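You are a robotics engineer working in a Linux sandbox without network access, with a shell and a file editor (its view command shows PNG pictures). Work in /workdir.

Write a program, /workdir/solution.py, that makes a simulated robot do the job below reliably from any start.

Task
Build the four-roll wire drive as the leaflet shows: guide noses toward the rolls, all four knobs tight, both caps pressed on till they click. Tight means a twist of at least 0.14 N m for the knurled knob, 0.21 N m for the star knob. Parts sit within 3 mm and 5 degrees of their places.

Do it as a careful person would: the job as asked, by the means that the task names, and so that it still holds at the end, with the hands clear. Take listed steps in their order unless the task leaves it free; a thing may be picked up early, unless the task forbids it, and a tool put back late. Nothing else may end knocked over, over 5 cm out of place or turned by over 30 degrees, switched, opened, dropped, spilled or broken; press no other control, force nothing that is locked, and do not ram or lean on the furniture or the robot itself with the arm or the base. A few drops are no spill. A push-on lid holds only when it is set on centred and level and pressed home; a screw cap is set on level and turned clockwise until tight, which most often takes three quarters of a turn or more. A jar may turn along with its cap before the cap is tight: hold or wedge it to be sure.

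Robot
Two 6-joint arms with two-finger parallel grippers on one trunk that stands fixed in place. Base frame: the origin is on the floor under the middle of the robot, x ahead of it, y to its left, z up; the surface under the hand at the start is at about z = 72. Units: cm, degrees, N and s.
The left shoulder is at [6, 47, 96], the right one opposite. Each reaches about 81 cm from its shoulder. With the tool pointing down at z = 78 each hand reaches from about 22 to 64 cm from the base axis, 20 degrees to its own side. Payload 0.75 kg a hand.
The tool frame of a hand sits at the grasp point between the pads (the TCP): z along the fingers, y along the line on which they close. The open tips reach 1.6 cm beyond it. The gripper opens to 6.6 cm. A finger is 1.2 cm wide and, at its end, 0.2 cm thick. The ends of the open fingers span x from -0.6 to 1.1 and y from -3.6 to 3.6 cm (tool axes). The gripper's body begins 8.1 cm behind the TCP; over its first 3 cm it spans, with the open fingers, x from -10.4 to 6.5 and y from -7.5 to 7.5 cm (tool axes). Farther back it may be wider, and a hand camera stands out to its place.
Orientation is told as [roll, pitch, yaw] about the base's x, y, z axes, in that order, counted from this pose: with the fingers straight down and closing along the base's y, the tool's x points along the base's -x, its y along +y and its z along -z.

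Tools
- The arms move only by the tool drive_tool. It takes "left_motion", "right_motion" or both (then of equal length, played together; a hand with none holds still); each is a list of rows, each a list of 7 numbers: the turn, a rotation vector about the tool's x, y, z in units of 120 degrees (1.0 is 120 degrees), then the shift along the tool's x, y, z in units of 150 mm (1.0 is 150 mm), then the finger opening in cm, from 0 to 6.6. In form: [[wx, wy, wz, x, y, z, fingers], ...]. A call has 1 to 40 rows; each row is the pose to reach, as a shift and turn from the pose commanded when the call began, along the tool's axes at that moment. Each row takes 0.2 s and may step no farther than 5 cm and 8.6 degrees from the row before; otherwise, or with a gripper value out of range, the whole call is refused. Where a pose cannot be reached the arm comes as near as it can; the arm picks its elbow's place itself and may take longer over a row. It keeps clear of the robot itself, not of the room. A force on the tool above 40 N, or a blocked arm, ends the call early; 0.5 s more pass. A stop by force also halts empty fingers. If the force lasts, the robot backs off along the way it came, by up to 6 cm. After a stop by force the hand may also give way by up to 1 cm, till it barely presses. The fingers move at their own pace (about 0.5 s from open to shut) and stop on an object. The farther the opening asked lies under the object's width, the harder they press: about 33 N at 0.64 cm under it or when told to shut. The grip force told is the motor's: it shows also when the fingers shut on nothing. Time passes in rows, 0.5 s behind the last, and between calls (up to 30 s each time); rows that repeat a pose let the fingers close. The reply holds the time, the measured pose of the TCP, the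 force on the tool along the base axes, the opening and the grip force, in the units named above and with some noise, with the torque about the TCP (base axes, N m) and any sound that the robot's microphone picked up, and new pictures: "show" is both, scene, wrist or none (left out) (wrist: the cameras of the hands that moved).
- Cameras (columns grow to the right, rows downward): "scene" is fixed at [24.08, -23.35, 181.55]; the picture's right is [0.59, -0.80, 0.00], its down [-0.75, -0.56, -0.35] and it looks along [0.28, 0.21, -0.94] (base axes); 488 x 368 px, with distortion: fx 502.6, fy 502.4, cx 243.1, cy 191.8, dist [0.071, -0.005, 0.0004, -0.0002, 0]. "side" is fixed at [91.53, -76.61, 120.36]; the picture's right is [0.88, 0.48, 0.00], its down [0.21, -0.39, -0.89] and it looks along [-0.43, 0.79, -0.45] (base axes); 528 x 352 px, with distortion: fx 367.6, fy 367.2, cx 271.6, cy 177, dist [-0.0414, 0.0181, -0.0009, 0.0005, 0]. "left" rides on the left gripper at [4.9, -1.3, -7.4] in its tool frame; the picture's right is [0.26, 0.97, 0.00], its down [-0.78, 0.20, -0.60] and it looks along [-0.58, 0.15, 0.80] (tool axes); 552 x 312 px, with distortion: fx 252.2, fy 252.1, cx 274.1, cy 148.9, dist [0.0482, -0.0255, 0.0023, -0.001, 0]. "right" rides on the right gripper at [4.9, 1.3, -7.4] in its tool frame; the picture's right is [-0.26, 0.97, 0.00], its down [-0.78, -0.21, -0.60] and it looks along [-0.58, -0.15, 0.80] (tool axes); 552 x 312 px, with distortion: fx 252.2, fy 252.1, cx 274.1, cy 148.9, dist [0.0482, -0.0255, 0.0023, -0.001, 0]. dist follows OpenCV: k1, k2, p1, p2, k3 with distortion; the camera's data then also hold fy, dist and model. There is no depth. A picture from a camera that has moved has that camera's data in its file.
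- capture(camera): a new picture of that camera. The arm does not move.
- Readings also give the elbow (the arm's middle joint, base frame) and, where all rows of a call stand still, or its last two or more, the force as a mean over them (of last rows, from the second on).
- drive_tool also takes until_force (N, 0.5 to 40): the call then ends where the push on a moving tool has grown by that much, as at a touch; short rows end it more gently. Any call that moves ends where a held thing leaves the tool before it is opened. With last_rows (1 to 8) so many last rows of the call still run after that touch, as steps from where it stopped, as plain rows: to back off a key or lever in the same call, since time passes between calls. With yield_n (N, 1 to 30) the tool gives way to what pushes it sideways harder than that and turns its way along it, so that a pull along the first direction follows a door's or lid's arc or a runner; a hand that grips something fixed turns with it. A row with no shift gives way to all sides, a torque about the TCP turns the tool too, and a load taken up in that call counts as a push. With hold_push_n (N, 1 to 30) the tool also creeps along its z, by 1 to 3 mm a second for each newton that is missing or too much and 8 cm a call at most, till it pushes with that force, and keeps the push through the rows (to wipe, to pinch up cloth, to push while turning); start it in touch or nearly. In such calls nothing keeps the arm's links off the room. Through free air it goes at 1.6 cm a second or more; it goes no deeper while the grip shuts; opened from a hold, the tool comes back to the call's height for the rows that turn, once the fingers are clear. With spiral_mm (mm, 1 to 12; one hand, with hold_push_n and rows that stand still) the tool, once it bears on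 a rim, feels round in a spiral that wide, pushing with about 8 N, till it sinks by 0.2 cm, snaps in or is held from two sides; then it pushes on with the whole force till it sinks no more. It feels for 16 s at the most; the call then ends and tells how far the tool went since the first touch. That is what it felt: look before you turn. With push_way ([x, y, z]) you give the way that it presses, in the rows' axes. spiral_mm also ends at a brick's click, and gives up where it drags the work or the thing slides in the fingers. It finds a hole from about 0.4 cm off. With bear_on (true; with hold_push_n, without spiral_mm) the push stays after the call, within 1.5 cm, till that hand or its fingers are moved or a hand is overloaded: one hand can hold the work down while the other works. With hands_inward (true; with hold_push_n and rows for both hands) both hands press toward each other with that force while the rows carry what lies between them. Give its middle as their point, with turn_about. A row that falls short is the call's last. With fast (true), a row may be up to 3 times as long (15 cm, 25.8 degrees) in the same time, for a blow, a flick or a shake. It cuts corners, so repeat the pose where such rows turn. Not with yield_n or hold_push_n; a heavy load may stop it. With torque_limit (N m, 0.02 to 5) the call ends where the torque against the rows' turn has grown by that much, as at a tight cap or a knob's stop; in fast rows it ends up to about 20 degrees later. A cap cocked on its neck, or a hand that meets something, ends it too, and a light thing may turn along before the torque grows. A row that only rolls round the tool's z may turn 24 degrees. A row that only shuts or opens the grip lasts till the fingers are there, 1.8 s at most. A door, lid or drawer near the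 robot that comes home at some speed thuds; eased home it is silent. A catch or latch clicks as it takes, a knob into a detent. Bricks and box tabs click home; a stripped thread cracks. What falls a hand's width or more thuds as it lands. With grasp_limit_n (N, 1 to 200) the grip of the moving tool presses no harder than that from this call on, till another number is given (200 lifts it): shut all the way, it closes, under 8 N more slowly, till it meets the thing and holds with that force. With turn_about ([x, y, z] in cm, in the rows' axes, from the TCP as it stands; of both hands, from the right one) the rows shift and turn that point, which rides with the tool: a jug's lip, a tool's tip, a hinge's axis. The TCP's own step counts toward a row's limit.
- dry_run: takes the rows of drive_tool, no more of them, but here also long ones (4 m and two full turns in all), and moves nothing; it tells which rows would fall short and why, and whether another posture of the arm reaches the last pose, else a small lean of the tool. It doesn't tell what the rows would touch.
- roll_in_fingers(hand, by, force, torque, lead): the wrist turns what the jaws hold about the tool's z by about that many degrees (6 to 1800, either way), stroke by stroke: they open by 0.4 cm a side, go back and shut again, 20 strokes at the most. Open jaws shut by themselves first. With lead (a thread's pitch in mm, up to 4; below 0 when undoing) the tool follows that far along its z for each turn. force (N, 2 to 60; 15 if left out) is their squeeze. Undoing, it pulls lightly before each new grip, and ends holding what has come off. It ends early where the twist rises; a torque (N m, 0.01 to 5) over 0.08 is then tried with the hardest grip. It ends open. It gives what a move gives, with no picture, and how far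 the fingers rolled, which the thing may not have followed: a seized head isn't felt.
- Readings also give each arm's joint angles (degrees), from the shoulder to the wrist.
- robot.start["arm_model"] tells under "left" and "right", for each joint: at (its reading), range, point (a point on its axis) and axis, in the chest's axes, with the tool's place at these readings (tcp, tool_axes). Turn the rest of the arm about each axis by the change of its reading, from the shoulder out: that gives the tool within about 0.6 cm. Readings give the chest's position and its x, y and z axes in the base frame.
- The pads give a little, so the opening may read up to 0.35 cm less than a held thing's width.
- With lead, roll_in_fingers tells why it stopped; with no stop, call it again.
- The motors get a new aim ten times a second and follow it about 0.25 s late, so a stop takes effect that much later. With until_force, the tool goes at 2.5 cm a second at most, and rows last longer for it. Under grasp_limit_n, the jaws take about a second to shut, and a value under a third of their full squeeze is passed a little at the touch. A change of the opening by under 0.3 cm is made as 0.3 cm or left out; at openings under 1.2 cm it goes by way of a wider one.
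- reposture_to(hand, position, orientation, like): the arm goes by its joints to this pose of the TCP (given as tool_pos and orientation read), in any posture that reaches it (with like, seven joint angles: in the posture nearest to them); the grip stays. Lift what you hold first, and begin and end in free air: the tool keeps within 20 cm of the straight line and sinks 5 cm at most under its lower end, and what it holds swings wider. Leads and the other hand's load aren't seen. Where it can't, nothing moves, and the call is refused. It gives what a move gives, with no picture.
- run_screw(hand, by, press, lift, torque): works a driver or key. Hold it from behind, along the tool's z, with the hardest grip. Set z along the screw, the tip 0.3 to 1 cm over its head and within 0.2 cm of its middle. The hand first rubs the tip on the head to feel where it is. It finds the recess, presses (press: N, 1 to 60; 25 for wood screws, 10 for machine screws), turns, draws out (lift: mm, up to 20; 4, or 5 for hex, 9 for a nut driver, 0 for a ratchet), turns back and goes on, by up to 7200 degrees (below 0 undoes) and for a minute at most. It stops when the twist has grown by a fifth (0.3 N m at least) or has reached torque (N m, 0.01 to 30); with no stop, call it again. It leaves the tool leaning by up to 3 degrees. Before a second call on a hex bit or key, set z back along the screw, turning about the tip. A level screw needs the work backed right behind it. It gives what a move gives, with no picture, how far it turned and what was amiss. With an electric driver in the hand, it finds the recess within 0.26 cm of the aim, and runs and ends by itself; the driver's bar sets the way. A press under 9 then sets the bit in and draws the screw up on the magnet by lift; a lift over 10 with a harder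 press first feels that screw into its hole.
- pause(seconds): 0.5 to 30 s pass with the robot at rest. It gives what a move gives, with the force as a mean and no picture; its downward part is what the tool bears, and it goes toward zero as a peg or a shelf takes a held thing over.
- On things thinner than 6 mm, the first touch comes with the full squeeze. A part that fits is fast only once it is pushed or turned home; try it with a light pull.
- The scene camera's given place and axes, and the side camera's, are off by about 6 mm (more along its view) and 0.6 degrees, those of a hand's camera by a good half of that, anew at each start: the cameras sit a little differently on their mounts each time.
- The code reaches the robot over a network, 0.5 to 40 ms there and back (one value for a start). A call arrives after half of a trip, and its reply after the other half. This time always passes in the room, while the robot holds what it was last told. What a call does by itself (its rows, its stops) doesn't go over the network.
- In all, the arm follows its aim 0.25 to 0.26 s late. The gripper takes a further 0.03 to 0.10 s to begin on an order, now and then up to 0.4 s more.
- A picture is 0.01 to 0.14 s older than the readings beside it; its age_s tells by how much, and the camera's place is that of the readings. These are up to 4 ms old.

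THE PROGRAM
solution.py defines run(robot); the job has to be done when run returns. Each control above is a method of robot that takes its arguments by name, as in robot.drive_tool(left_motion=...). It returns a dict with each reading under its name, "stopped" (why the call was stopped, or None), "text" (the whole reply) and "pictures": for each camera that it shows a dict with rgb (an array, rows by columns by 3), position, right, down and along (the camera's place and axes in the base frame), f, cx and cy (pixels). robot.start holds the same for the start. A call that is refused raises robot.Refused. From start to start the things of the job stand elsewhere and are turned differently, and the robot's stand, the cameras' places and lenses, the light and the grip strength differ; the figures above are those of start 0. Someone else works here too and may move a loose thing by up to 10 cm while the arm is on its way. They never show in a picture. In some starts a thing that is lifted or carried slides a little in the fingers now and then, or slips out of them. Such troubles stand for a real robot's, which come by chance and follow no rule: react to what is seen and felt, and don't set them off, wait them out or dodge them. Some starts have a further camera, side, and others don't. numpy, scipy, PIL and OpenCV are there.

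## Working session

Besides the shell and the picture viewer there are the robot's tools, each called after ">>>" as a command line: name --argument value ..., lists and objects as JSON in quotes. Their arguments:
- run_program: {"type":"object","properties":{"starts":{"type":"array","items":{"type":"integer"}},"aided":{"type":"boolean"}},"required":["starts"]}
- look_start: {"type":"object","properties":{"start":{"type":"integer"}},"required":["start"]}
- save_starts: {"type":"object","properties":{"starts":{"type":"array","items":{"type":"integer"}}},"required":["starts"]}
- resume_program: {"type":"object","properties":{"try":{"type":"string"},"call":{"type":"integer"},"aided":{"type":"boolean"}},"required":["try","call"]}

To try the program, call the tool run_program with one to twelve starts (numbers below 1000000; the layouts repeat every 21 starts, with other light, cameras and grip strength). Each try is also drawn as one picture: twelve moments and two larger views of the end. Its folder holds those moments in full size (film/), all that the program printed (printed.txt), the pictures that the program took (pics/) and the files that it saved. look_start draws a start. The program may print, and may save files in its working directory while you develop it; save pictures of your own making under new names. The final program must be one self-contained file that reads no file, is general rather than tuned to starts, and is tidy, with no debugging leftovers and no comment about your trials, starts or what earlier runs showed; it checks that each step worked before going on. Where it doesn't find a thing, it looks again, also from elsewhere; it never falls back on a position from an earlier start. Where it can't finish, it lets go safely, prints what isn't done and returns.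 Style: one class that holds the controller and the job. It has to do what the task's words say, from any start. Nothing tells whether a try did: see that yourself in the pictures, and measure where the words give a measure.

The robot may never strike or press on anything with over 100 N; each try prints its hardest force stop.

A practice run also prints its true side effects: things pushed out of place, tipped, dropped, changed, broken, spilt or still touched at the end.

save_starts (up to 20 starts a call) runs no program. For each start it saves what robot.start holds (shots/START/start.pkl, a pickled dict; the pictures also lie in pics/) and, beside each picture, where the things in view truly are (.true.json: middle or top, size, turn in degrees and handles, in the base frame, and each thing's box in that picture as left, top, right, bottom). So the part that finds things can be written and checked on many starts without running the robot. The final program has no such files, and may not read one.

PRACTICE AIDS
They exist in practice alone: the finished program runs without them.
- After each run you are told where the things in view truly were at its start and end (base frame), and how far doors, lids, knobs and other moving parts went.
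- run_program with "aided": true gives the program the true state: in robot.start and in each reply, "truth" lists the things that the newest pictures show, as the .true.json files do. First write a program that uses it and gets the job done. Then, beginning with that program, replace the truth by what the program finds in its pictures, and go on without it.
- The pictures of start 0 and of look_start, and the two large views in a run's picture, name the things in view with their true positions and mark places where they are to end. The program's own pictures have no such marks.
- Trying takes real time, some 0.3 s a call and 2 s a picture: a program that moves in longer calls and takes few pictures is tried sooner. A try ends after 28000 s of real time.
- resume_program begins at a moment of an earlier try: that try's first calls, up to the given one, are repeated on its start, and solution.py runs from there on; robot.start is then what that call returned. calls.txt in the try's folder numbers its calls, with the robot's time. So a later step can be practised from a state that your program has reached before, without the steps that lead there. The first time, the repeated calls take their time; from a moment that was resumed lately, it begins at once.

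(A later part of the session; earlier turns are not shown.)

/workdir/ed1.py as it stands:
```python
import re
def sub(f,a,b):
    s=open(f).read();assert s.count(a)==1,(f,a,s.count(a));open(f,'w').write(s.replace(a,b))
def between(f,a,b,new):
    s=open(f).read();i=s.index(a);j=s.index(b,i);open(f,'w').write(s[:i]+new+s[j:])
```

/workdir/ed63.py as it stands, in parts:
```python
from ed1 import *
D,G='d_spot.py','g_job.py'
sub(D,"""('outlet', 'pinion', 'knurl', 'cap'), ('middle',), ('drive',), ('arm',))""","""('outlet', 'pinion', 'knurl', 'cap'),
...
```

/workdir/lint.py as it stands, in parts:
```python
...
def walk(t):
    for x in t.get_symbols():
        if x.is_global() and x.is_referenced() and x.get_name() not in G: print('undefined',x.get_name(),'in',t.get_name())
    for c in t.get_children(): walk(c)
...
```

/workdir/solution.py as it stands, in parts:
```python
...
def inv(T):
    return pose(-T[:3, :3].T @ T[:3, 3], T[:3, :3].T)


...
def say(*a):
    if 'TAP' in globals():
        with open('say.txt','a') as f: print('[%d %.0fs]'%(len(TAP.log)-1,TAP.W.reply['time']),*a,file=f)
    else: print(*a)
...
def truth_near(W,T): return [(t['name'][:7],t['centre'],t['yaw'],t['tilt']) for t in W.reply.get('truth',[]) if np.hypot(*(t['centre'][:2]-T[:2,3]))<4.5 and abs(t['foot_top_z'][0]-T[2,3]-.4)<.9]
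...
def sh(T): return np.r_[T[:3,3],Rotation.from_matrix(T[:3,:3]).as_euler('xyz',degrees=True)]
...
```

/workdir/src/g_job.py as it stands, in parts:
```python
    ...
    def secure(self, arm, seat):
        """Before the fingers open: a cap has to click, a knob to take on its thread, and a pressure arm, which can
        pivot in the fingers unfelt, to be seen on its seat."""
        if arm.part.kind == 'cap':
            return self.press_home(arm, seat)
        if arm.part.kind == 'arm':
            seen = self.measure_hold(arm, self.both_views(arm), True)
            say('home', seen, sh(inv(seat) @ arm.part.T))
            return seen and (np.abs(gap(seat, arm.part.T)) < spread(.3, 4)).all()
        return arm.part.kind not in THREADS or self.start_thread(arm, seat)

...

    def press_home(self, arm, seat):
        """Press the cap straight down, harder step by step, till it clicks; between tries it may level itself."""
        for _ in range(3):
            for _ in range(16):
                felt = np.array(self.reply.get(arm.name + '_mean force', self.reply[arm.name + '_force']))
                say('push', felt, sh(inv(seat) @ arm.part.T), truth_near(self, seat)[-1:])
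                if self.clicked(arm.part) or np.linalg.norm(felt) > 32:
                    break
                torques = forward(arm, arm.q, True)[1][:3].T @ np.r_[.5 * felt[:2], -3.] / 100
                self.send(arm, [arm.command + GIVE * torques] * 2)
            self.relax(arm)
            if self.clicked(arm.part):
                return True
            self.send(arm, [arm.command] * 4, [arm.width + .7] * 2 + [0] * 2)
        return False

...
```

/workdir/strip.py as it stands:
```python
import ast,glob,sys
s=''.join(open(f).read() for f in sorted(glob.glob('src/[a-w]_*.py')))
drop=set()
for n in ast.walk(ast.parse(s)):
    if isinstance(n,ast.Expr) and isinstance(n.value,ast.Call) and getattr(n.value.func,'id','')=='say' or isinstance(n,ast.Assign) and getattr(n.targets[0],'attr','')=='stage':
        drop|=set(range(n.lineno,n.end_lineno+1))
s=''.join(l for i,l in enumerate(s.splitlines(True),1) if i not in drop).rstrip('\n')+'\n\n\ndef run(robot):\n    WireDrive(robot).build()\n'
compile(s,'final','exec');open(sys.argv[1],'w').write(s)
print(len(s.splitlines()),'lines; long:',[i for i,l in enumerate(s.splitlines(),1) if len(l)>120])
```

```bash
cd /workdir; python strip.py tmp/final.py; sed -n 1,100p tmp/final.py; python -m pyflakes tmp/final.py 2>&1 | head; python - <<'EOF'
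import ast
A=ast.parse(open('/workdir/tmp/final.py').read())
for f in ast.walk(A):
    if isinstance(f,ast.FunctionDef):
        st={n.id for n in ast.walk(f) if isinstance(n,ast.Name) and isinstance(n.ctx,ast.Store)}|{a.arg for a in f.args.args}
        ld={n.id for n in ast.walk(f) if isinstance(n,ast.Name) and isinstance(n.ctx,ast.Load)}
        u=st-ld-{'_'}
        if u: print(f.name,u)
EOF
grep -n -i -E "\bsay\b|stage|truth|debug|trial|start [0-9]|earlier run|TODO|open\(|pickle|imwrite" tmp/final.py
```

```text
2102 lines; long: []
"""Builds the four-roll wire drive with two soft arms and their hand cameras."""
from collections import Counter
from types import SimpleNamespace

import cv2
import numpy as np
from scipy.optimize import least_squares
from scipy.spatial import ConvexHull
from scipy.spatial.distance import cdist
from scipy.spatial.transform import Rotation

DEG = np.pi / 180
UP = np.array([0, 0, 1.])
DOWN_AXES = np.diag([-1., 1, -1])
LINK_TO_TOOL = np.array([[0, 0, 1.], [0, 1, 0], [-1, 0, 0]])
TABLE = 72.


# ---------------------------------------------------------------- poses and arm kinematics

def about(axis, angle):
    """Rotation about the x, y or z axis (0, 1, 2)."""
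    i, j = (axis + 1) % 3, (axis + 2) % 3
    R = np.eye(3)
    R[i, i] = R[j, j] = np.cos(angle)
    R[j, i] = np.sin(angle)
    R[i, j] = -R[j, i]
    return R


def pose(p=(0, 0, 0), R=None):
    T = np.eye(4)
    T[:3, 3] = p
    if R is not None:
        T[:3, :3] = R
    return T


def flat(x, y, z, yaw=0.):
    return pose((x, y, z), about(2, yaw))


def inv(T):
    return pose(-T[:3, :3].T @ T[:3, 3], T[:3, :3].T)


def apply(T, X):
    return np.asarray(X, float) @ T[:3, :3].T + T[:3, 3]


def lifted(T, dz):
    return pose((0, 0, dz)) @ T


def step(d):
    """Pose of a six-vector: shift and rotation vector."""
    return pose(d[:3], Rotation.from_rotvec(d[3:]).as_matrix())


def gap(A, B):
    """Six-vector from pose A to pose B, in A's axes."""
    D = inv(A) @ B
    return np.r_[D[:3, 3], Rotation.from_matrix(D[:3, :3]).as_rotvec()]


def blend(A, B, t):
    return A @ step(gap(A, B) * t)


def yaw_of(T):
    return np.arctan2(T[1, 0] - T[0, 1], T[0, 0] + T[1, 1])


def wrap(angle, period=2 * np.pi):
    return (angle + period / 2) % period - period / 2


def hand_axes(heading, tilt):
    """Tool axes with the fingers closing level and leaning forward along the heading."""
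    return about(2, heading) @ about(1, -tilt) @ DOWN_AXES


def heading_of(tool):
    return np.arctan2(-tool[0, 1], tool[1, 1])


def forward(arm, q, jacobian=False):
    """Tool pose for waist, shoulder, elbow, forearm roll, wrist pitch and tool roll."""
    R, p, axes, points = np.eye(3), arm.shoulder, [], []
    for axis, angle, length in zip((2, 1, 1, 0, 1, 0), q, arm.links):
        axes.append(R[:, axis])
        points.append(p)
        R = R @ about(axis, angle)
        p = p + R[:, 0] * length
    T = pose(p, R @ LINK_TO_TOOL)
    if not jacobian:
        return T
    return T, np.vstack([np.cross(axes, p - np.array(points)).T, np.transpose(axes)])


python3.13: No module named pyflakes
press_home {'seat'}
```

```bash
cd /workdir; cat > ed64.py <<'EOF'
from ed1 import *
G='g_job.py'
sub(G,"return self.press_home(arm, seat)","return self.press_home(arm)")
sub(G,"def press_home(self, arm, seat):","def press_home(self, arm):")
sub(G,"say('push', felt, sh(inv(seat) @ arm.part.T), truth_near(self, seat)[-1:])","say('push', felt, arm.part.T[:3, 3])")
EOF
(cd src; PYTHONPATH=.. python ../ed64.py); python strip.py solution.py; python lint.py solution.py; cp -r src old/src_036; cp solution.py old/final_a.py; md5sum solution.py; sed -n '/def measure_hold/,/def on_axle/p;/def confirm/,$p' solution.py
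```

```text
2102 lines; long: []
unused ['__init__', 'run']
ff5bad7da4d6289fbf4c4de6df830dd2  solution.py
    def measure_hold(self, arm, views, suspect):
        """See how the part lies in the hand, searching wider if it may have slid."""
        part, errors, model = arm.part, self.hold_errors(arm), part_model(arm.part.kind)
        hand, tool = views[-1].T @ inv(arm.mount), views[-1].tool
        guess, prior = hand @ arm.held, hand @ self.between_pads(arm, arm.held)
        views = [self.among(view, part) for view in views]
        fit = fit_pose(views, model, guess, errors, (7, 5, 3, 2), prior)
        if fit.share < (.8 if suspect else .66):
            shifts = np.linspace(-2.4, 2.4, 5)
            starts = [prior @ step(errors @ (x, 0, z, 0, pivot, 0))
                      for x in shifts for z in shifts for pivot in (-4, 0, 4)]
            wide = best_fit([fit_pose(views, model, T, errors, (5, 3, 2)) for T in starts])
            fit = wide if wide.share > max(fit.share + .12, .66) else fit
        seen = fit.share > .5 or fit.overall > .65  # a dark part stands out poorly from the fingers in the far view
        if seen:
            arm.held, part.T = inv(tool) @ fit.T, fit.T
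        return seen

    def on_axle(self, seat, name, views):
    def confirm(self, arm, part):
        """Whether a part that has been let go is seen on its seat, at the first or at a second look."""
        for second in (False, True):
            headings = heading_of(self.tool(arm)) + np.array([0, 30, -30]) * DEG
            views = [self.anchor(self.overlook(arm, part.T, headings))] if second else self.both_views(arm)[::-1]
            fit = self.find_part(part, views, 6)
            if fit.share > .56 and np.abs(gap(part.T, fit.T)[:3]).max() < .3:
                return True
        return False

    def place(self, name, goal):
        """Fetch a part and leave it on its seat; one that is not seen to sit there is taken up and set again."""
        arm = self.fetch(name, goal)
        part = arm.part
        for attempt in range(3):
            seat, tool, width = self.insert(arm, goal), self.tool(arm), arm.width
            self.let_go(arm, seat)
            if name in THREADS or name == 'cap' or self.confirm(arm, part):
                break
            if attempt == 2:
                print(f'{NAMES[name]}: felt to be seated, but not seen clearly')
                break
            self.reach(arm, lifted(tool, KINDS[name].height + 1.), grips=width + 1.1)
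            self.grip(arm, part, tool, width + .15)
            self.draw_off(arm, seat)
        part.placed = True
        return part

    def upset_guide(self):
        """A guide that is no longer seen on its seat, if there is one. They stand loose, so a touch can upset them."""
        doubtful, shares = [p for p in self.parts if p.placed and p.kind in GUIDES], {name: [.7] for name in GUIDES}
        for side in (0, -45, 45, -80, 80, 20):
            if doubtful:
                middle = pose(np.mean([part.T[:3, 3] for part in doubtful], 0))
                view = self.anchor(self.look_askance(self.nearer_arm(middle), middle, side))
            for part in doubtful:
                fit = fit_pose([self.among(view, part)], part_model(part.kind, False), part.T, spread(.06, 1), (3, 2))
                shares[part.kind] += [fit.share] * (fit.count >= 20)
            doubtful = [part for part in doubtful if max(shares[part.kind]) < .72]
        return next((part for part in doubtful if np.mean(shares[part.kind]) < .6), None)

    def mount(self):
        """The next step of the leaflet, begun anew after any setback. A guide that it upsets is to be set again."""
        (name, slot), part, patience = self.steps[0], None, 12
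        if not self.last_places:
            self.reference = self.scene()
        while patience > 0:
            try:
                self.empty_hands()
                part = part or self.place(name, self.plate @ pose(slot))
                if name in THREADS:
                    self.tighten(part)
                guide = self.upset_guide()
                self.steps.pop(0)
                if guide:
                    print(f'{NAMES[guide.kind]}: it is no longer on its seat')
                    self.forget(guide)
                    self.steps.insert(0, STEPS[GUIDES.index(guide.kind)])
                return True
            except (RuntimeError, LookupError, ValueError, self.robot.Refused) as setback:
                print(f'{NAMES[name]}: {setback}')
                patience -= 4 if isinstance(setback, LookupError) else 1
        return False

    def empty_hands(self):
        """Put down what a hand still holds, and lift the fingers clear."""
        for arm in self.arms:
            if arm.part:
                self.put_down(arm, [])
            elif not arm.parked:
                self.fingers(arm, max(arm.grip, arm.width + .8))
                tool = self.tool(arm)
                self.glide(arm, lifted(tool, np.clip(CARRY_HEIGHT - self.lowest(arm, tool), 0, 5)))

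    def withdraw(self):
        """Leave both hands empty and clear of the work."""
        for _ in range(3):
            try:
                self.empty_hands()
                for arm in self.arms:
                    self.park(arm)
                return
            except (RuntimeError, ValueError, self.robot.Refused) as setback:
                print(f'Withdrawing: {setback}')

    def build(self):
        """The whole job. Whatever ends it, the hands let go and what is not done is told."""
        try:
            self.set_up()
            for _ in range(len(STEPS) + 6):
                if not (self.steps and self.mount()):
                    break
        except Exception as trouble:
            print(f'Giving up: {trouble!r}')
        self.withdraw()
        left = ', '.join(NAMES[name] for name, _ in self.steps)
        print(f'Not done: {left}' if left else 'The wire drive is built.')


def run(robot):
    WireDrive(robot).build()
```

>>> run_program --starts '[109,110,111,112,113,114,115,116,117,118,119,120]' --aided false

```text
start 109: the program ran to its end; ended at 765 s after 233 calls; force stops 0; side effects: none; picture: runs/037_start109/film.png
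truly, at the start (base frame, cm): motor pinion middle [38.4, 8.1, 72.5], turned -73.0 degrees; inlet wire guide middle [59.8, 20.9, 73.3], turned -107.0 degrees; middle wire guide middle [48.9, 26.1, 73.3], turned -74.0 degrees; outlet wire guide middle [48.8, 19.8, 73.3], turned -119.0 degrees; drive gear middle [50.4, 13.7, 72.5], turned -109.0 degrees; drive roll middle [42.6, 15.5, 72.6], turned -58.0 degrees; pressure arm middle [43.6, -17.2, 73.5], turned -93.0 degrees; pressure roll middle [44.4, -28.5, 72.6], turned -97.0 degrees; drive gear middle [63.8, 14.0, 72.5], turned -90.0 degrees; drive roll middle [42.8, 21.9, 72.6], turned -90.0 degrees; pressure arm middle [55.0, -22.6, 73.5], turned -84.0 degrees; pressure roll middle [52.1, -30.1, 72.6], turned -101.0 degrees; knurled knob middle [66.3, 20.6, 72.7], turned -80.0 degrees; star knob middle [65.5, -24.9, 73.0], turned -88.0 degrees; axle cap middle [48.0, -38.8, 72.7], turned -99.0 degrees; knurled knob middle [62.1, 28.1, 72.7], turned -98.0 degrees
truly, at the end (base frame, cm): motor pinion middle [38.4, 8.1, 72.5], turned -73.0 degrees; inlet wire guide middle [54.0, 2.8, 78.8], turned -89.0 degrees; middle wire guide middle [54.0, -4.5, 78.8], turned -90.0 degrees; outlet wire guide middle [29.2, 5.3, 72.6], turned -74.0 degrees; drive gear middle [50.4, 13.7, 72.5], turned -109.0 degrees; drive roll middle [42.6, 15.5, 72.6], turned -58.0 degrees; pressure arm middle [43.6, -17.2, 73.5], turned -93.0 degrees; pressure roll middle [44.4, -28.5, 72.6], turned -97.0 degrees; drive gear middle [63.8, 14.0, 72.5], turned -90.0 degrees; drive roll middle [42.8, 21.9, 72.6], turned -90.0 degrees; pressure arm middle [55.0, -22.6, 73.5], turned -84.0 degrees; pressure roll middle [52.1, -30.1, 72.6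], turned -101.0 degrees; knurled knob middle [66.3, 20.6, 72.7], turned -80.0 degrees; star knob middle [65.5, -24.9, 73.0], turned -88.0 degrees; axle cap middle [48.0, -38.8, 72.7], turned -99.0 degrees; knurled knob middle [62.1, 28.1, 72.7], turned -98.0 degrees
inlet guide: it slipped out of the fingers
outlet guide: it slipped out of the fingers
outlet guide: the hand was stopped on its way
outlet guide: the hand was stopped on its way
outlet guide: the hand was stopped on its way
outlet guide: the hand was stopped on its way
outlet guide: the hand was stopped on its way
outlet guide: the hand was stopped on its way
outlet guide: the hand was stopped on its way
outlet guide: the hand was stopped on its way
outlet guide: the hand was stopped on its way
outlet guide: the hand was stopped on its way
outlet guide: the hand was stopped on its way
Not done: outlet guide, motor pinion, drive gear, drive gear, drive roll, drive roll, knurled knob, knurled knob, pressure arm, pressure arm, star knob, star knob, pressure roll, pressure roll, axle cap, axle cap

start 110: the program ran to its end; ended at 3187 s after 1077 calls; force stops 0; side effects: none; picture: runs/037_start110/film.png
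truly, at the start (base frame, cm): motor pinion middle [39.7, 0.8, 72.5], turned -80.0 degrees; inlet wire guide middle [53.4, 18.0, 73.3], turned -125.0 degrees; middle wire guide middle [52.3, 25.0, 73.3], turned -96.0 degrees; outlet wire guide middle [64.0, 27.6, 73.3], turned -108.0 degrees; drive gear middle [49.3, 11.6, 72.5], turned -76.0 degrees; drive roll middle [41.3, 10.2, 72.6], turned -79.0 degrees; pressure arm middle [46.0, -18.9, 73.5], turned -65.0 degrees; pressure roll middle [44.8, -31.9, 72.6], turned -73.0 degrees; drive gear middle [63.7, 11.9, 72.5], turned -109.0 degrees; drive roll middle [45.2, 20.2, 72.6], turned -84.0 degrees; pressure arm middle [57.6, -20.9, 73.5], turned -79.0 degrees; pressure roll middle [53.0, -27.2, 72.6], turned -104.0 degrees; knurled knob middle [59.6, 19.1, 72.7], turned -123.0 degrees; star knob middle [66.5, -25.2, 73.0], turned -92.0 degrees; axle cap middle [51.6, -39.8, 72.7], turned -92.0 degrees; knurled knob middle [69.1, 32.2, 72.7], turned -76.0 degrees
truly, at the end (base frame, cm): motor pinion middle [50.3, -4.5, 78.0], turned -150.0 degrees; inlet wire guide middle [54.0, 2.9, 78.8], turned -90.0 degrees; middle wire guide middle [54.0, -4.5, 78.8], turned -90.0 degrees; outlet wire guide middle [54.0, -11.8, 78.8], turned -90.0 degrees; drive gear middle [52.0, -0.9, 78.0], turned -39.0 degrees; drive roll middle [52.0, -8.1, 79.1], turned -37.0 degrees; pressure arm middle [59.5, -8.1, 79.0], turned -88.0 degrees; pressure roll middle [56.0, -8.2, 79.1], turned 165.0 degrees; drive gear middle [52.0, -8.1, 78.0], turned -87.0 degrees; drive roll middle [52.0, -0.9, 79.1], turned -180.0 degrees; pressure arm middle [59.5, -0.9, 79.0], turned -90.0 degrees; pressure roll middle [56.0, -0.9,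 79.1], turned -3.0 degrees; knurled knob middle [52.0, -0.9, 80.5], turned -147.0 degrees; star knob middle [62.8, -8.1, 79.5], turned -84.0 degrees; axle cap middle [56.0, -0.9, 80.5], turned -158.0 degrees; knurled knob middle [52.0, -8.1, 80.5], turned -71.0 degrees
drive gear: the grip has the wrong width
drive gear: it is not where it was seen
drive gear: no hand can get at it
drive gear: the fingers did not get down beside it
pressure arm: it slipped out of the fingers
star knob: it is not where it was seen
The wire drive is built.

start 111: the program ran to its end; ended at 3413 s after 1159 calls; force stops 0; side effects: none; picture: runs/037_start111/film.png
truly, at the start (base frame, cm): motor pinion middle [40.6, 14.3, 72.5], turned -81.0 degrees; inlet wire guide middle [61.1, 31.4, 73.3], turned -97.0 degrees; middle wire guide middle [48.7, 30.3, 73.3], turned -87.0 degrees; outlet wire guide middle [68.1, 30.9, 73.3], turned -78.0 degrees; drive gear middle [55.5, 15.7, 72.5], turned -89.0 degrees; drive roll middle [48.2, 16.1, 72.6], turned -108.0 degrees; pressure arm middle [37.2, -9.7, 73.5], turned -59.0 degrees; pressure roll middle [39.2, -18.9, 72.6], turned -102.0 degrees; drive gear middle [52.9, 9.1, 72.5], turned -105.0 degrees; drive roll middle [56.6, 22.4, 72.6], turned -73.0 degrees; pressure arm middle [53.4, -24.3, 73.5], turned -106.0 degrees; pressure roll middle [43.5, -26.7, 72.6], turned -119.0 degrees; knurled knob middle [62.1, 24.7, 72.7], turned -99.0 degrees; star knob middle [65.5, -29.6, 73.0], turned -72.0 degrees; axle cap middle [40.1, -34.5, 72.7], turned -119.0 degrees; knurled knob middle [57.0, 37.0, 72.7], turned -58.0 degrees
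truly, at the end (base frame, cm): motor pinion middle [50.2, -4.5, 78.0], turned 23.0 degrees; inlet wire guide middle [54.0, 2.8, 78.8], turned -89.0 degrees; middle wire guide middle [54.0, -4.5, 78.8], turned -90.0 degrees; outlet wire guide middle [54.0, -11.8, 78.8], turned -90.0 degrees; drive gear middle [52.0, -0.9, 78.0], turned -158.0 degrees; drive roll middle [52.0, -0.9, 79.1], turned -25.0 degrees; pressure arm middle [59.5, -0.9, 79.0], turned -90.0 degrees; pressure roll middle [56.0, -8.1, 79.1], turned 115.0 degrees; drive gear middle [51.9, -8.1, 78.0], turned -85.0 degrees; drive roll middle [51.9, -8.1, 79.1], turned -96.0 degrees; pressure arm middle [59.5, -8.1, 79.0], turned -90.0 degrees; pressure roll middle [56.0, -0.9, 79.1], turned 124.0 degrees; knurled knob middle [52.0, -0.9, 80.5], turned -123.0 degrees; star knob middle [62.8, -0.9, 79.5], turned -119.0 degrees; axle cap middle [56.0, -8.1, 80.5], turned 174.0 degrees; knurled knob middle [52.0, -8.1, 80.5], turned -14.0 degrees
The wire drive is built.

start 112: the program ran to its end; ended at 2689 s after 893 calls; force stops 0; side effects: none; picture: runs/037_start112/film.png
truly, at the start (base frame, cm): motor pinion middle [48.0, 14.2, 72.5], turned -55.0 degrees; inlet wire guide middle [41.6, 24.5, 73.3], turned -65.0 degrees; middle wire guide middle [62.6, 31.1, 73.3], turned -67.0 degrees; outlet wire guide middle [68.8, 31.4, 73.3], turned -116.0 degrees; drive gear middle [55.2, 9.7, 72.5], turned -91.0 degrees; drive roll middle [41.1, 17.4, 72.6], turned -102.0 degrees; pressure arm middle [39.0, -7.8, 73.5], turned -88.0 degrees; pressure roll middle [37.2, -26.2, 72.6], turned -102.0 degrees; drive gear middle [62.6, 14.4, 72.5], turned -89.0 degrees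; drive roll middle [55.8, 22.5, 72.6], turned -91.0 degrees; pressure arm middle [56.2, -19.5, 73.5], turned -98.0 degrees; pressure roll middle [50.6, -29.7, 72.6], turned -69.0 degrees; knurled knob middle [64.2, 22.1, 72.7], turned -81.0 degrees; star knob middle [63.0, -24.7, 73.0], turned -81.0 degrees; axle cap middle [57.6, -28.5, 72.7], turned -83.0 degrees; knurled knob middle [54.1, 34.6, 72.7], turned -81.0 degrees
truly, at the end (base frame, cm): motor pinion middle [50.2, -4.5, 78.0], turned -90.0 degrees; inlet wire guide middle [54.0, 2.8, 78.8], turned -90.0 degrees; middle wire guide middle [54.0, -4.5, 78.8], turned 90.0 degrees; outlet wire guide middle [54.0, -11.8, 78.8], turned -90.0 degrees; drive gear middle [52.0, -8.1, 78.0], turned -63.0 degrees; drive roll middle [52.0, -8.1, 79.1], turned -82.0 degrees; pressure arm middle [59.5, -8.1, 79.0], turned -90.0 degrees; pressure roll middle [56.0, -8.1, 79.1], turned 124.0 degrees; drive gear middle [52.0, -0.9, 78.0], turned -175.0 degrees; drive roll middle [52.0, -0.9, 79.1], turned 140.0 degrees; pressure arm middle [59.5, -0.9, 79.0], turned -90.0 degrees; pressure roll middle [56.0, -0.9, 79.1], turned -165.0 degrees; knurled knob middle [52.0, -0.9, 80.5], turned -96.0 degrees; star knob middle [62.8, -8.1, 79.5], turned -114.0 degrees; axle cap middle [56.0, -0.9, 80.5], turned -148.0 degrees; knurled knob middle [52.0, -8.1, 80.5], turned 140.0 degrees
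The wire drive is built.

start 113: the program ran to its end; ended at 2808 s after 913 calls; force stops 0; side effects: none; picture: runs/037_start113/film.png
truly, at the start (base frame, cm): motor pinion middle [36.7, 10.7, 72.5], turned -79.0 degrees; inlet wire guide middle [60.7, 31.3, 73.3], turned -85.0 degrees; middle wire guide middle [65.4, 16.5, 73.3], turned -63.0 degrees; outlet wire guide middle [65.6, 30.4, 73.3], turned -86.0 degrees; drive gear middle [42.7, 4.9, 72.5], turned -87.0 degrees; drive roll middle [37.0, 17.8, 72.6], turned -112.0 degrees; pressure arm middle [36.9, -7.7, 73.5], turned -106.0 degrees; pressure roll middle [47.1, -26.7, 72.6], turned -106.0 degrees; drive gear middle [56.7, 10.2, 72.5], turned -106.0 degrees; drive roll middle [45.5, 17.6, 72.6], turned -63.0 degrees; pressure arm middle [60.5, -23.3, 73.5], turned -93.0 degrees; pressure roll middle [54.8, -29.9, 72.6], turned -92.0 degrees; knurled knob middle [55.3, 16.5, 72.7], turned -53.0 degrees; star knob middle [62.9, -28.9, 73.0], turned -84.0 degrees; axle cap middle [61.6, -34.6, 72.7], turned -104.0 degrees; knurled knob middle [71.4, 28.8, 72.7], turned -52.0 degrees
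truly, at the end (base frame, cm): motor pinion middle [50.2, -4.5, 78.0], turned -150.0 degrees; inlet wire guide middle [54.0, 2.9, 78.8], turned -90.0 degrees; middle wire guide middle [54.0, -4.5, 78.8], turned 90.0 degrees; outlet wire guide middle [54.0, -11.8, 78.8], turned -90.0 degrees; drive gear middle [52.0, -8.1, 78.0], turned -31.0 degrees; drive roll middle [52.0, -0.9, 79.1], turned 159.0 degrees; pressure arm middle [59.5, -8.1, 79.0], turned -91.0 degrees; pressure roll middle [56.0, -0.9, 79.1], turned 137.0 degrees; drive gear middle [52.0, -0.9, 78.0], turned -134.0 degrees; drive roll middle [52.0, -8.1, 79.1], turned -51.0 degrees; pressure arm middle [59.5, -0.9, 79.0], turned -90.0 degrees; pressure roll middle [56.0, -8.0, 79.1], turned -119.0 degrees; knurled knob middle [52.0, -0.9, 80.5], turned -59.0 degrees; star knob middle [62.8, -0.9, 79.5], turned -135.0 degrees; axle cap middle [56.0, -8.0, 80.5], turned -83.0 degrees; knurled knob middle [52.0, -8.1, 80.5], turned -79.0 degrees
The wire drive is built.

start 114: the program ran to its end; ended at 2744 s after 896 calls; force stops 0; side effects: none; picture: runs/037_start114/film.png
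truly, at the start (base frame, cm): motor pinion middle [42.8, 8.3, 72.5], turned -58.0 degrees; inlet wire guide middle [48.5, 27.8, 73.3], turned -100.0 degrees; middle wire guide middle [58.8, 30.3, 73.3], turned -102.0 degrees; outlet wire guide middle [49.5, 33.1, 73.3], turned -55.0 degrees; drive gear middle [53.1, 12.0, 72.5], turned -89.0 degrees; drive roll middle [45.1, 18.7, 72.6], turned -69.0 degrees; pressure arm middle [45.2, -22.6, 73.5], turned -83.0 degrees; pressure roll middle [43.2, -14.7, 72.6], turned -103.0 degrees; drive gear middle [61.9, 13.6, 72.5], turned -123.0 degrees; drive roll middle [51.9, 20.7, 72.6], turned -104.0 degrees; pressure arm middle [59.0, -19.6, 73.5], turned -97.0 degrees; pressure roll middle [51.1, -29.4, 72.6], turned -79.0 degrees; knurled knob middle [57.4, 22.6, 72.7], turned -71.0 degrees; star knob middle [66.4, -29.0, 73.0], turned -68.0 degrees; axle cap middle [44.8, -38.0, 72.7], turned -62.0 degrees; knurled knob middle [62.8, 27.1, 72.7], turned -73.0 degrees
truly, at the end (base frame, cm): motor pinion middle [50.2, -4.5, 78.0], turned -91.0 degrees; inlet wire guide middle [54.0, 2.9, 78.8], turned -90.0 degrees; middle wire guide middle [54.0, -4.5, 78.8], turned 90.0 degrees; outlet wire guide middle [54.0, -11.9, 78.8], turned -90.0 degrees; drive gear middle [52.0, -8.1, 78.0], turned -73.0 degrees; drive roll middle [52.0, -8.1, 79.1], turned -132.0 degrees; pressure arm middle [59.5, -8.1, 79.0], turned -89.0 degrees; pressure roll middle [56.0, -8.2, 79.1], turned -110.0 degrees; drive gear middle [52.0, -0.9, 78.0], turned 165.0 degrees; drive roll middle [51.9, -0.9, 79.1], turned 155.0 degrees; pressure arm middle [59.5, -0.9, 79.0], turned -90.0 degrees; pressure roll middle [56.0, -0.9, 79.1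], turned 19.0 degrees; knurled knob middle [52.0, -8.1, 80.5], turned -154.0 degrees; star knob middle [62.8, -8.1, 79.5], turned -68.0 degrees; axle cap middle [56.0, -0.9, 80.5], turned 70.0 degrees; knurled knob middle [52.0, -0.9, 80.5], turned -101.0 degrees
The wire drive is built.

start 115: the program ran to its end; ended at 2715 s after 923 calls; force stops 0; side effects: none; picture: runs/037_start115/film.png
truly, at the start (base frame, cm): motor pinion middle [40.6, 8.1, 72.5], turned -126.0 degrees; inlet wire guide middle [52.9, 29.5, 73.3], turned -105.0 degrees; middle wire guide middle [59.0, 30.6, 73.3], turned -101.0 degrees; outlet wire guide middle [66.1, 29.8, 73.3], turned -105.0 degrees; drive gear middle [49.7, 12.3, 72.5], turned -93.0 degrees; drive roll middle [44.7, 19.5, 72.6], turned -75.0 degrees; pressure arm middle [49.8, -23.6, 73.5], turned -70.0 degrees; pressure roll middle [40.7, -29.0, 72.6], turned -121.0 degrees; drive gear middle [58.2, 13.0, 72.5], turned -92.0 degrees; drive roll middle [55.9, 22.1, 72.6], turned -71.0 degrees; pressure arm middle [61.5, -18.6, 73.5], turned -90.0 degrees; pressure roll middle [42.3, -14.9, 72.6], turned -99.0 degrees; knurled knob middle [66.7, 21.3, 72.7], turned -108.0 degrees; star knob middle [61.4, -27.4, 73.0], turned -68.0 degrees; axle cap middle [46.1, -31.6, 72.7], turned -84.0 degrees; knurled knob middle [46.9, 29.7, 72.7], turned -118.0 degrees
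truly, at the end (base frame, cm): motor pinion middle [50.2, -4.5, 78.0], turned -148.0 degrees; inlet wire guide middle [54.0, 2.9, 78.8], turned -90.0 degrees; middle wire guide middle [54.0, -4.5, 78.8], turned -90.0 degrees; outlet wire guide middle [54.0, -11.8, 78.8], turned -90.0 degrees; drive gear middle [52.0, -0.9, 78.0], turned -65.0 degrees; drive roll middle [51.9, -0.9, 79.1], turned -14.0 degrees; pressure arm middle [59.5, -8.1, 79.0], turned -91.0 degrees; pressure roll middle [56.0, -0.8, 79.1], turned 128.0 degrees; drive gear middle [51.9, -8.1, 78.0], turned -81.0 degrees; drive roll middle [51.9, -8.1, 79.1], turned -91.0 degrees; pressure arm middle [59.5, -0.9, 79.0], turned -91.0 degrees; pressure roll middle [56.0, -8.0, 79.1], turned -108.0 degrees; knurled knob middle [52.0, -8.1, 80.5], turned -110.0 degrees; star knob middle [62.8, -0.9, 79.5], turned -140.0 degrees; axle cap middle [56.0, -8.0, 80.5], turned -163.0 degrees; knurled knob middle [52.0, -0.9, 80.5], turned -48.0 degrees
The wire drive is built.

start 116: the program ran to its end; ended at 3281 s after 1201 calls; force stops 0; side effects: none; picture: runs/037_start116/film.png
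truly, at the start (base frame, cm): motor pinion middle [42.0, 12.3, 72.5], turned -91.0 degrees; inlet wire guide middle [39.6, 23.7, 73.3], turned -98.0 degrees; middle wire guide middle [48.3, 28.5, 73.3], turned -118.0 degrees; outlet wire guide middle [59.9, 27.5, 73.3], turned -88.0 degrees; drive gear middle [51.6, 10.1, 72.5], turned -90.0 degrees; drive roll middle [35.9, 15.8, 72.6], turned -94.0 degrees; pressure arm middle [39.8, -12.4, 73.5], turned -103.0 degrees; pressure roll middle [41.0, -27.0, 72.6], turned -90.0 degrees; drive gear middle [61.6, 14.3, 72.5], turned -90.0 degrees; drive roll middle [53.3, 21.3, 72.6], turned -100.0 degrees; pressure arm middle [61.4, -19.0, 73.5], turned -86.0 degrees; pressure roll middle [53.7, -25.9, 72.6], turned -89.0 degrees; knurled knob middle [62.6, 21.5, 72.7], turned -67.0 degrees; star knob middle [67.1, -24.5, 73.0], turned -71.0 degrees; axle cap middle [61.7, -33.3, 72.7], turned -70.0 degrees; knurled knob middle [61.9, 34.5, 72.7], turned -54.0 degrees
truly, at the end (base frame, cm): motor pinion middle [50.3, -4.5, 78.0], turned 30.0 degrees; inlet wire guide middle [54.0, 2.9, 78.8], turned -89.0 degrees; middle wire guide middle [54.0, -4.5, 78.8], turned -90.0 degrees; outlet wire guide middle [54.0, -11.9, 78.8], turned -90.0 degrees; drive gear middle [52.0, -8.1, 78.0], turned -84.0 degrees; drive roll middle [52.0, -0.9, 79.1], turned 12.0 degrees; pressure arm middle [59.5, -8.1, 79.0], turned -89.0 degrees; pressure roll middle [56.0, -8.2, 79.1], turned 138.0 degrees; drive gear middle [52.0, -0.9, 78.0], turned -134.0 degrees; drive roll middle [52.0, -8.1, 79.1], turned -118.0 degrees; pressure arm middle [59.5, -0.9, 79.0], turned -89.0 degrees; pressure roll middle [56.0, -1.0, 79.1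], turned 164.0 degrees; knurled knob middle [52.0, -0.9, 80.5], turned -92.0 degrees; star knob middle [62.8, -8.1, 79.5], turned -87.0 degrees; axle cap middle [56.0, -8.2, 80.5], turned -48.0 degrees; knurled knob middle [52.0, -8.1, 80.5], turned -59.0 degrees
drive roll: it is not where it was seen
The wire drive is built.

start 117: the program ran to its end; ended at 3110 s after 969 calls; force stops 0; side effects: none; picture: runs/037_start117/film.png
truly, at the start (base frame, cm): motor pinion middle [43.7, 4.9, 72.5], turned -63.0 degrees; inlet wire guide middle [62.0, 21.8, 73.3], turned -76.0 degrees; middle wire guide middle [52.3, 32.0, 73.3], turned -99.0 degrees; outlet wire guide middle [68.3, 22.5, 73.3], turned -59.0 degrees; drive gear middle [51.1, 11.3, 72.5], turned -95.0 degrees; drive roll middle [37.3, 15.1, 72.6], turned -113.0 degrees; pressure arm middle [62.5, -17.1, 73.5], turned -89.0 degrees; pressure roll middle [48.7, -29.0, 72.6], turned -66.0 degrees; drive gear middle [64.0, 14.8, 72.5], turned -64.0 degrees; drive roll middle [48.3, 19.0, 72.6], turned -96.0 degrees; pressure arm middle [58.8, -23.1, 73.5], turned -98.0 degrees; pressure roll middle [56.0, -29.5, 72.6], turned -86.0 degrees; knurled knob middle [54.9, 16.9, 72.7], turned -101.0 degrees; star knob middle [64.6, -28.4, 73.0], turned -89.0 degrees; axle cap middle [50.1, -22.5, 72.7], turned -108.0 degrees; knurled knob middle [63.6, 36.5, 72.7], turned -74.0 degrees
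truly, at the end (base frame, cm): motor pinion middle [50.2, -4.5, 78.0], turned -91.0 degrees; inlet wire guide middle [54.0, 2.9, 78.8], turned -90.0 degrees; middle wire guide middle [54.0, -4.5, 78.8], turned -90.0 degrees; outlet wire guide middle [54.0, -11.8, 78.8], turned -90.0 degrees; drive gear middle [52.0, -8.1, 78.0], turned -88.0 degrees; drive roll middle [51.9, -8.1, 79.1], turned -15.0 degrees; pressure arm middle [59.5, -0.8, 79.0], turned -92.0 degrees; pressure roll middle [56.0, -8.0, 79.1], turned 175.0 degrees; drive gear middle [52.0, -0.9, 78.0], turned -142.0 degrees; drive roll middle [51.9, -0.9, 79.1], turned 136.0 degrees; pressure arm middle [59.5, -8.1, 79.0], turned -91.0 degrees; pressure roll middle [56.1, -0.7, 79.1], turned 179.0 degrees; knurled knob middle [52.0, -8.1, 80.5], turned 175.0 degrees; star knob middle [62.8, -0.9, 79.5], turned -145.0 degrees; axle cap middle [56.0, -0.8, 80.5], turned 160.0 degrees; knurled knob middle [52.0, -0.9, 80.5], turned -115.0 degrees
star knob: it did not go onto its place
The wire drive is built.

start 118: the program ran to its end; ended at 2752 s after 916 calls; force stops 0; side effects: none; picture: runs/037_start118/film.png
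truly, at the start (base frame, cm): motor pinion middle [36.5, 9.4, 72.5], turned -120.0 degrees; inlet wire guide middle [57.3, 18.7, 73.3], turned -120.0 degrees; middle wire guide middle [69.1, 26.6, 73.3], turned -83.0 degrees; outlet wire guide middle [54.5, 33.0, 73.3], turned -70.0 degrees; drive gear middle [53.1, 10.0, 72.5], turned -87.0 degrees; drive roll middle [45.5, 12.0, 72.6], turned -74.0 degrees; pressure arm middle [50.1, -26.0, 73.5], turned -81.0 degrees; pressure roll middle [39.1, -24.3, 72.6], turned -101.0 degrees; drive gear middle [62.7, 11.4, 72.5], turned -87.0 degrees; drive roll middle [45.9, 23.1, 72.6], turned -57.0 degrees; pressure arm middle [58.1, -20.1, 73.5], turned -98.0 degrees; pressure roll middle [43.2, -15.0, 72.6], turned -74.0 degrees; knurled knob middle [62.0, 20.7, 72.7], turned -96.0 degrees; star knob middle [63.0, -29.3, 73.0], turned -88.0 degrees; axle cap middle [62.9, -36.9, 72.7], turned -72.0 degrees; knurled knob middle [65.1, 37.6, 72.7], turned -109.0 degrees
truly, at the end (base frame, cm): motor pinion middle [50.2, -4.5, 78.0], turned -149.0 degrees; inlet wire guide middle [54.0, 2.9, 78.8], turned -90.0 degrees; middle wire guide middle [54.0, -4.5, 78.8], turned -90.0 degrees; outlet wire guide middle [54.0, -11.8, 78.8], turned -90.0 degrees; drive gear middle [52.0, -8.1, 78.0], turned -59.0 degrees; drive roll middle [51.9, -0.9, 79.1], turned -4.0 degrees; pressure arm middle [59.5, -8.1, 79.0], turned -91.0 degrees; pressure roll middle [56.1, -0.8, 79.1], turned -13.0 degrees; drive gear middle [52.0, -0.9, 78.0], turned -135.0 degrees; drive roll middle [51.9, -8.1, 79.1], turned -67.0 degrees; pressure arm middle [59.5, -0.9, 79.0], turned -91.0 degrees; pressure roll middle [56.0, -8.1, 79.1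], turned -90.0 degrees; knurled knob middle [52.0, -0.9, 80.5], turned -112.0 degrees; star knob middle [62.8, -8.1, 79.5], turned -66.0 degrees; axle cap middle [56.0, -8.1, 80.5], turned -43.0 degrees; knurled knob middle [52.0, -8.1, 80.5], turned -90.0 degrees
The wire drive is built.

start 119: the program ran to its end; ended at 2828 s after 967 calls; force stops 0; side effects: none; picture: runs/037_start119/film.png
truly, at the start (base frame, cm): motor pinion middle [39.1, 2.4, 72.5], turned -117.0 degrees; inlet wire guide middle [64.1, 29.2, 73.3], turned -101.0 degrees; middle wire guide middle [57.6, 29.5, 73.3], turned -109.0 degrees; outlet wire guide middle [73.4, 29.3, 73.3], turned -82.0 degrees; drive gear middle [47.3, 12.1, 72.5], turned -113.0 degrees; drive roll middle [45.2, 23.4, 72.6], turned -87.0 degrees; pressure arm middle [40.9, -13.2, 73.5], turned -115.0 degrees; pressure roll middle [44.5, -31.0, 72.6], turned -76.0 degrees; drive gear middle [63.7, 14.7, 72.5], turned -75.0 degrees; drive roll middle [55.9, 20.0, 72.6], turned -87.0 degrees; pressure arm middle [64.2, -17.3, 73.5], turned -90.0 degrees; pressure roll middle [53.5, -29.4, 72.6], turned -111.0 degrees; knurled knob middle [54.9, 12.1, 72.7], turned -86.0 degrees; star knob middle [71.5, -28.0, 73.0], turned -88.0 degrees; axle cap middle [45.3, -22.4, 72.7], turned -82.0 degrees; knurled knob middle [60.1, 25.2, 72.7], turned -82.0 degrees
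truly, at the end (base frame, cm): motor pinion middle [50.2, -4.5, 78.0], turned -150.0 degrees; inlet wire guide middle [54.0, 2.8, 78.8], turned -90.0 degrees; middle wire guide middle [54.0, -4.5, 78.8], turned -90.0 degrees; outlet wire guide middle [54.0, -11.9, 78.8], turned -90.0 degrees; drive gear middle [52.0, -8.1, 78.0], turned -102.0 degrees; drive roll middle [52.0, -0.9, 79.1], turned 131.0 degrees; pressure arm middle [59.5, -8.1, 79.0], turned -89.0 degrees; pressure roll middle [56.0, -8.2, 79.1], turned 0.0 degrees; drive gear middle [52.0, -0.9, 78.0], turned -156.0 degrees; drive roll middle [52.0, -8.1, 79.1], turned -163.0 degrees; pressure arm middle [59.5, -0.9, 79.0], turned -91.0 degrees; pressure roll middle [56.1, -0.9, 79.1], turned -11.0 degrees; knurled knob middle [52.0, -8.1, 80.5], turned -47.0 degrees; star knob middle [62.8, -8.1, 79.5], turned -102.0 degrees; axle cap middle [56.0, -8.2, 80.5], turned 15.0 degrees; knurled knob middle [52.0, -0.9, 80.5], turned -108.0 degrees
The wire drive is built.

start 120: the program ran to its end; ended at 3114 s after 1119 calls; force stops 0; side effects: none; picture: runs/037_start120/film.png
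truly, at the start (base frame, cm): motor pinion middle [42.8, 14.2, 72.5], turned -55.0 degrees; inlet wire guide middle [41.6, 33.7, 73.3], turned -96.0 degrees; middle wire guide middle [49.1, 32.8, 73.3], turned -80.0 degrees; outlet wire guide middle [54.6, 42.5, 73.3], turned -95.0 degrees; drive gear middle [54.0, 19.2, 72.5], turned -79.0 degrees; drive roll middle [41.8, 26.4, 72.6], turned -68.0 degrees; pressure arm middle [48.9, -9.5, 73.5], turned -64.0 degrees; pressure roll middle [39.6, -17.5, 72.6], turned -93.0 degrees; drive gear middle [61.8, 20.1, 72.5], turned -101.0 degrees; drive roll middle [55.0, 31.1, 72.6], turned -104.0 degrees; pressure arm middle [67.8, -11.6, 73.5], turned -85.0 degrees; pressure roll middle [51.0, -19.8, 72.6], turned -92.0 degrees; knurled knob middle [62.5, 31.9, 72.7], turned -93.0 degrees; star knob middle [65.5, -18.4, 73.0], turned -76.0 degrees; axle cap middle [44.4, -22.6, 72.7], turned -70.0 degrees; knurled knob middle [49.1, 48.1, 72.7], turned -116.0 degrees
truly, at the end (base frame, cm): motor pinion middle [50.2, 5.5, 78.0], turned -30.0 degrees; inlet wire guide middle [54.0, 12.9, 78.8], turned -90.0 degrees; middle wire guide middle [54.0, 5.5, 78.8], turned -90.0 degrees; outlet wire guide middle [54.0, -1.9, 78.8], turned -90.0 degrees; drive gear middle [52.0, 9.1, 78.0], turned -79.0 degrees; drive roll middle [51.9, 1.9, 79.1], turned -11.0 degrees; pressure arm middle [59.5, 9.1, 79.0], turned -90.0 degrees; pressure roll middle [56.0, 1.9, 79.1], turned -42.0 degrees; drive gear middle [52.0, 1.9, 78.0], turned -145.0 degrees; drive roll middle [51.9, 9.1, 79.1], turned -163.0 degrees; pressure arm middle [59.5, 1.9, 79.0], turned -90.0 degrees; pressure roll middle [56.0, 9.1, 79.1], turned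 4.0 degrees; knurled knob middle [52.0, 1.9, 80.5], turned -124.0 degrees; star knob middle [62.8, 9.1, 79.5], turned -156.0 degrees; axle cap middle [56.1, 9.1, 80.5], turned -17.0 degrees; knurled knob middle [52.0, 9.1, 80.5], turned -158.0 degrees
knurled knob: it is not seen between the fingers
knurled knob: it is not where it was seen
pressure arm: it did not go onto its place
The wire drive is built.
```

```bash
cd /workdir; ls runs/037_start109 runs/037_start109/pics | head -120 | tr '\n' ' '; echo; sed -n 130,185p runs/037_start109/calls.txt | cut -c1-230
```

```text
runs/037_start109: calls.txt film film.png pics printed.txt solution.py  runs/037_start109/pics: 000_left.json 000_left.png 000_right.json 000_right.png 000_scene.json 000_scene.png 000_side.json 000_side.png 004_scene.json 004_scene.png 005_left.json 005_left.png 007_left.json 007_left.png 008_left.json 008_left.png 010_left.json 010_left.png 011_left.json 011_left.png 013_left.json 013_left.png 016_right.json 016_right.png 017_right.json 017_right.png 019_right.json 019_right.png 020_right.json 020_right.png 022_right.json 022_right.png 023_right.json 023_right.png 027_scene.json 027_scene.png 028_right.json 028_right.png 031_left.json 031_left.png 032_left.json 032_left.png 034_left.json 034_left.png 035_left.json 035_left.png 038_right.json 038_right.png 042_left.json 042_left.png 044_left.json 044_left.png 056_scene.json 056_scene.png 057_right.json 057_right.png 060_left.json 060_left.png 061_left.json 061_left.png 063_left.json 063_left.png 064_left.json 064_left.png 066_left.json 066_left.png 082_right.json 082_right.png 084_right.json 084_right.png 085_right.json 085_right.png 087_right.json 087_right.png 104_left.json 104_left.png 105_left.json 105_left.png 112_right.json 112_right.png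 113_left.json 113_left.png 122_right.json 122_right.png 123_left.json 123_left.png 125_left.json 125_left.png 128_scene.json 128_scene.png 129_left.json 129_left.png 130_left.json 130_left.png 145_right.json 145_right.png 147_right.json 147_right.png 153_left.json 153_left.png 155_right.json 155_right.png 162_left.json 162_left.png 163_right.json 163_right.png 165_right.json 165_right.png 166_right.json 166_right.png 169_scene.json 
130 399.5 s capture
131 405.5 s drive_tool
132 409.1 s drive_tool
133 412.6 s drive_tool
134 417.8 s drive_tool
135 417.8 s capture
136 428.1 s drive_tool
137 430.1 s drive_tool
138 431.8 s drive_tool
139 433.5 s drive_tool
140 434.6 s drive_tool
141 440.8 s drive_tool
142 441.9 s drive_tool
143 443.0 s drive_tool
144 444.1 s drive_tool
145 445.2 s drive_tool
146 446.1 s drive_tool
147 447.2 s drive_tool
148 449.2 s drive_tool
149 456.6 s drive_tool
150 462.2 s drive_tool
151 464.1 s drive_tool
152 465.8 s drive_tool
153 467.6 s drive_tool
154 469.3 s drive_tool
155 470.4 s drive_tool
156 472.2 s drive_tool
157 473.1 s drive_tool
158 474.4 s drive_tool
159 479.7 s drive_tool
160 479.7 s capture
161 484.8 s drive_tool
162 490.0 s drive_tool
163 496.6 s drive_tool
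164 508.1 s drive_tool
165 517.6 s drive_tool
166 525.4 s drive_tool
167 529.8 s drive_tool
168 530.9 s drive_tool
169 533.0 s drive_tool
170 542.1 s drive_tool
171 550.6 s drive_tool
172 553.1 s drive_tool
173 555.1 s drive_tool
174 559.4 s drive_tool
175 560.5 s drive_tool
176 562.9 s drive_tool
177 565.3 s drive_tool
178 567.2 s drive_tool
179 572.1 s drive_tool
180 573.3 s drive_tool
181 575.4 s drive_tool
182 577.8 s drive_tool
183 579.7 s drive_tool
184 584.4 s drive_tool
185 585.5 s drive_tool
```

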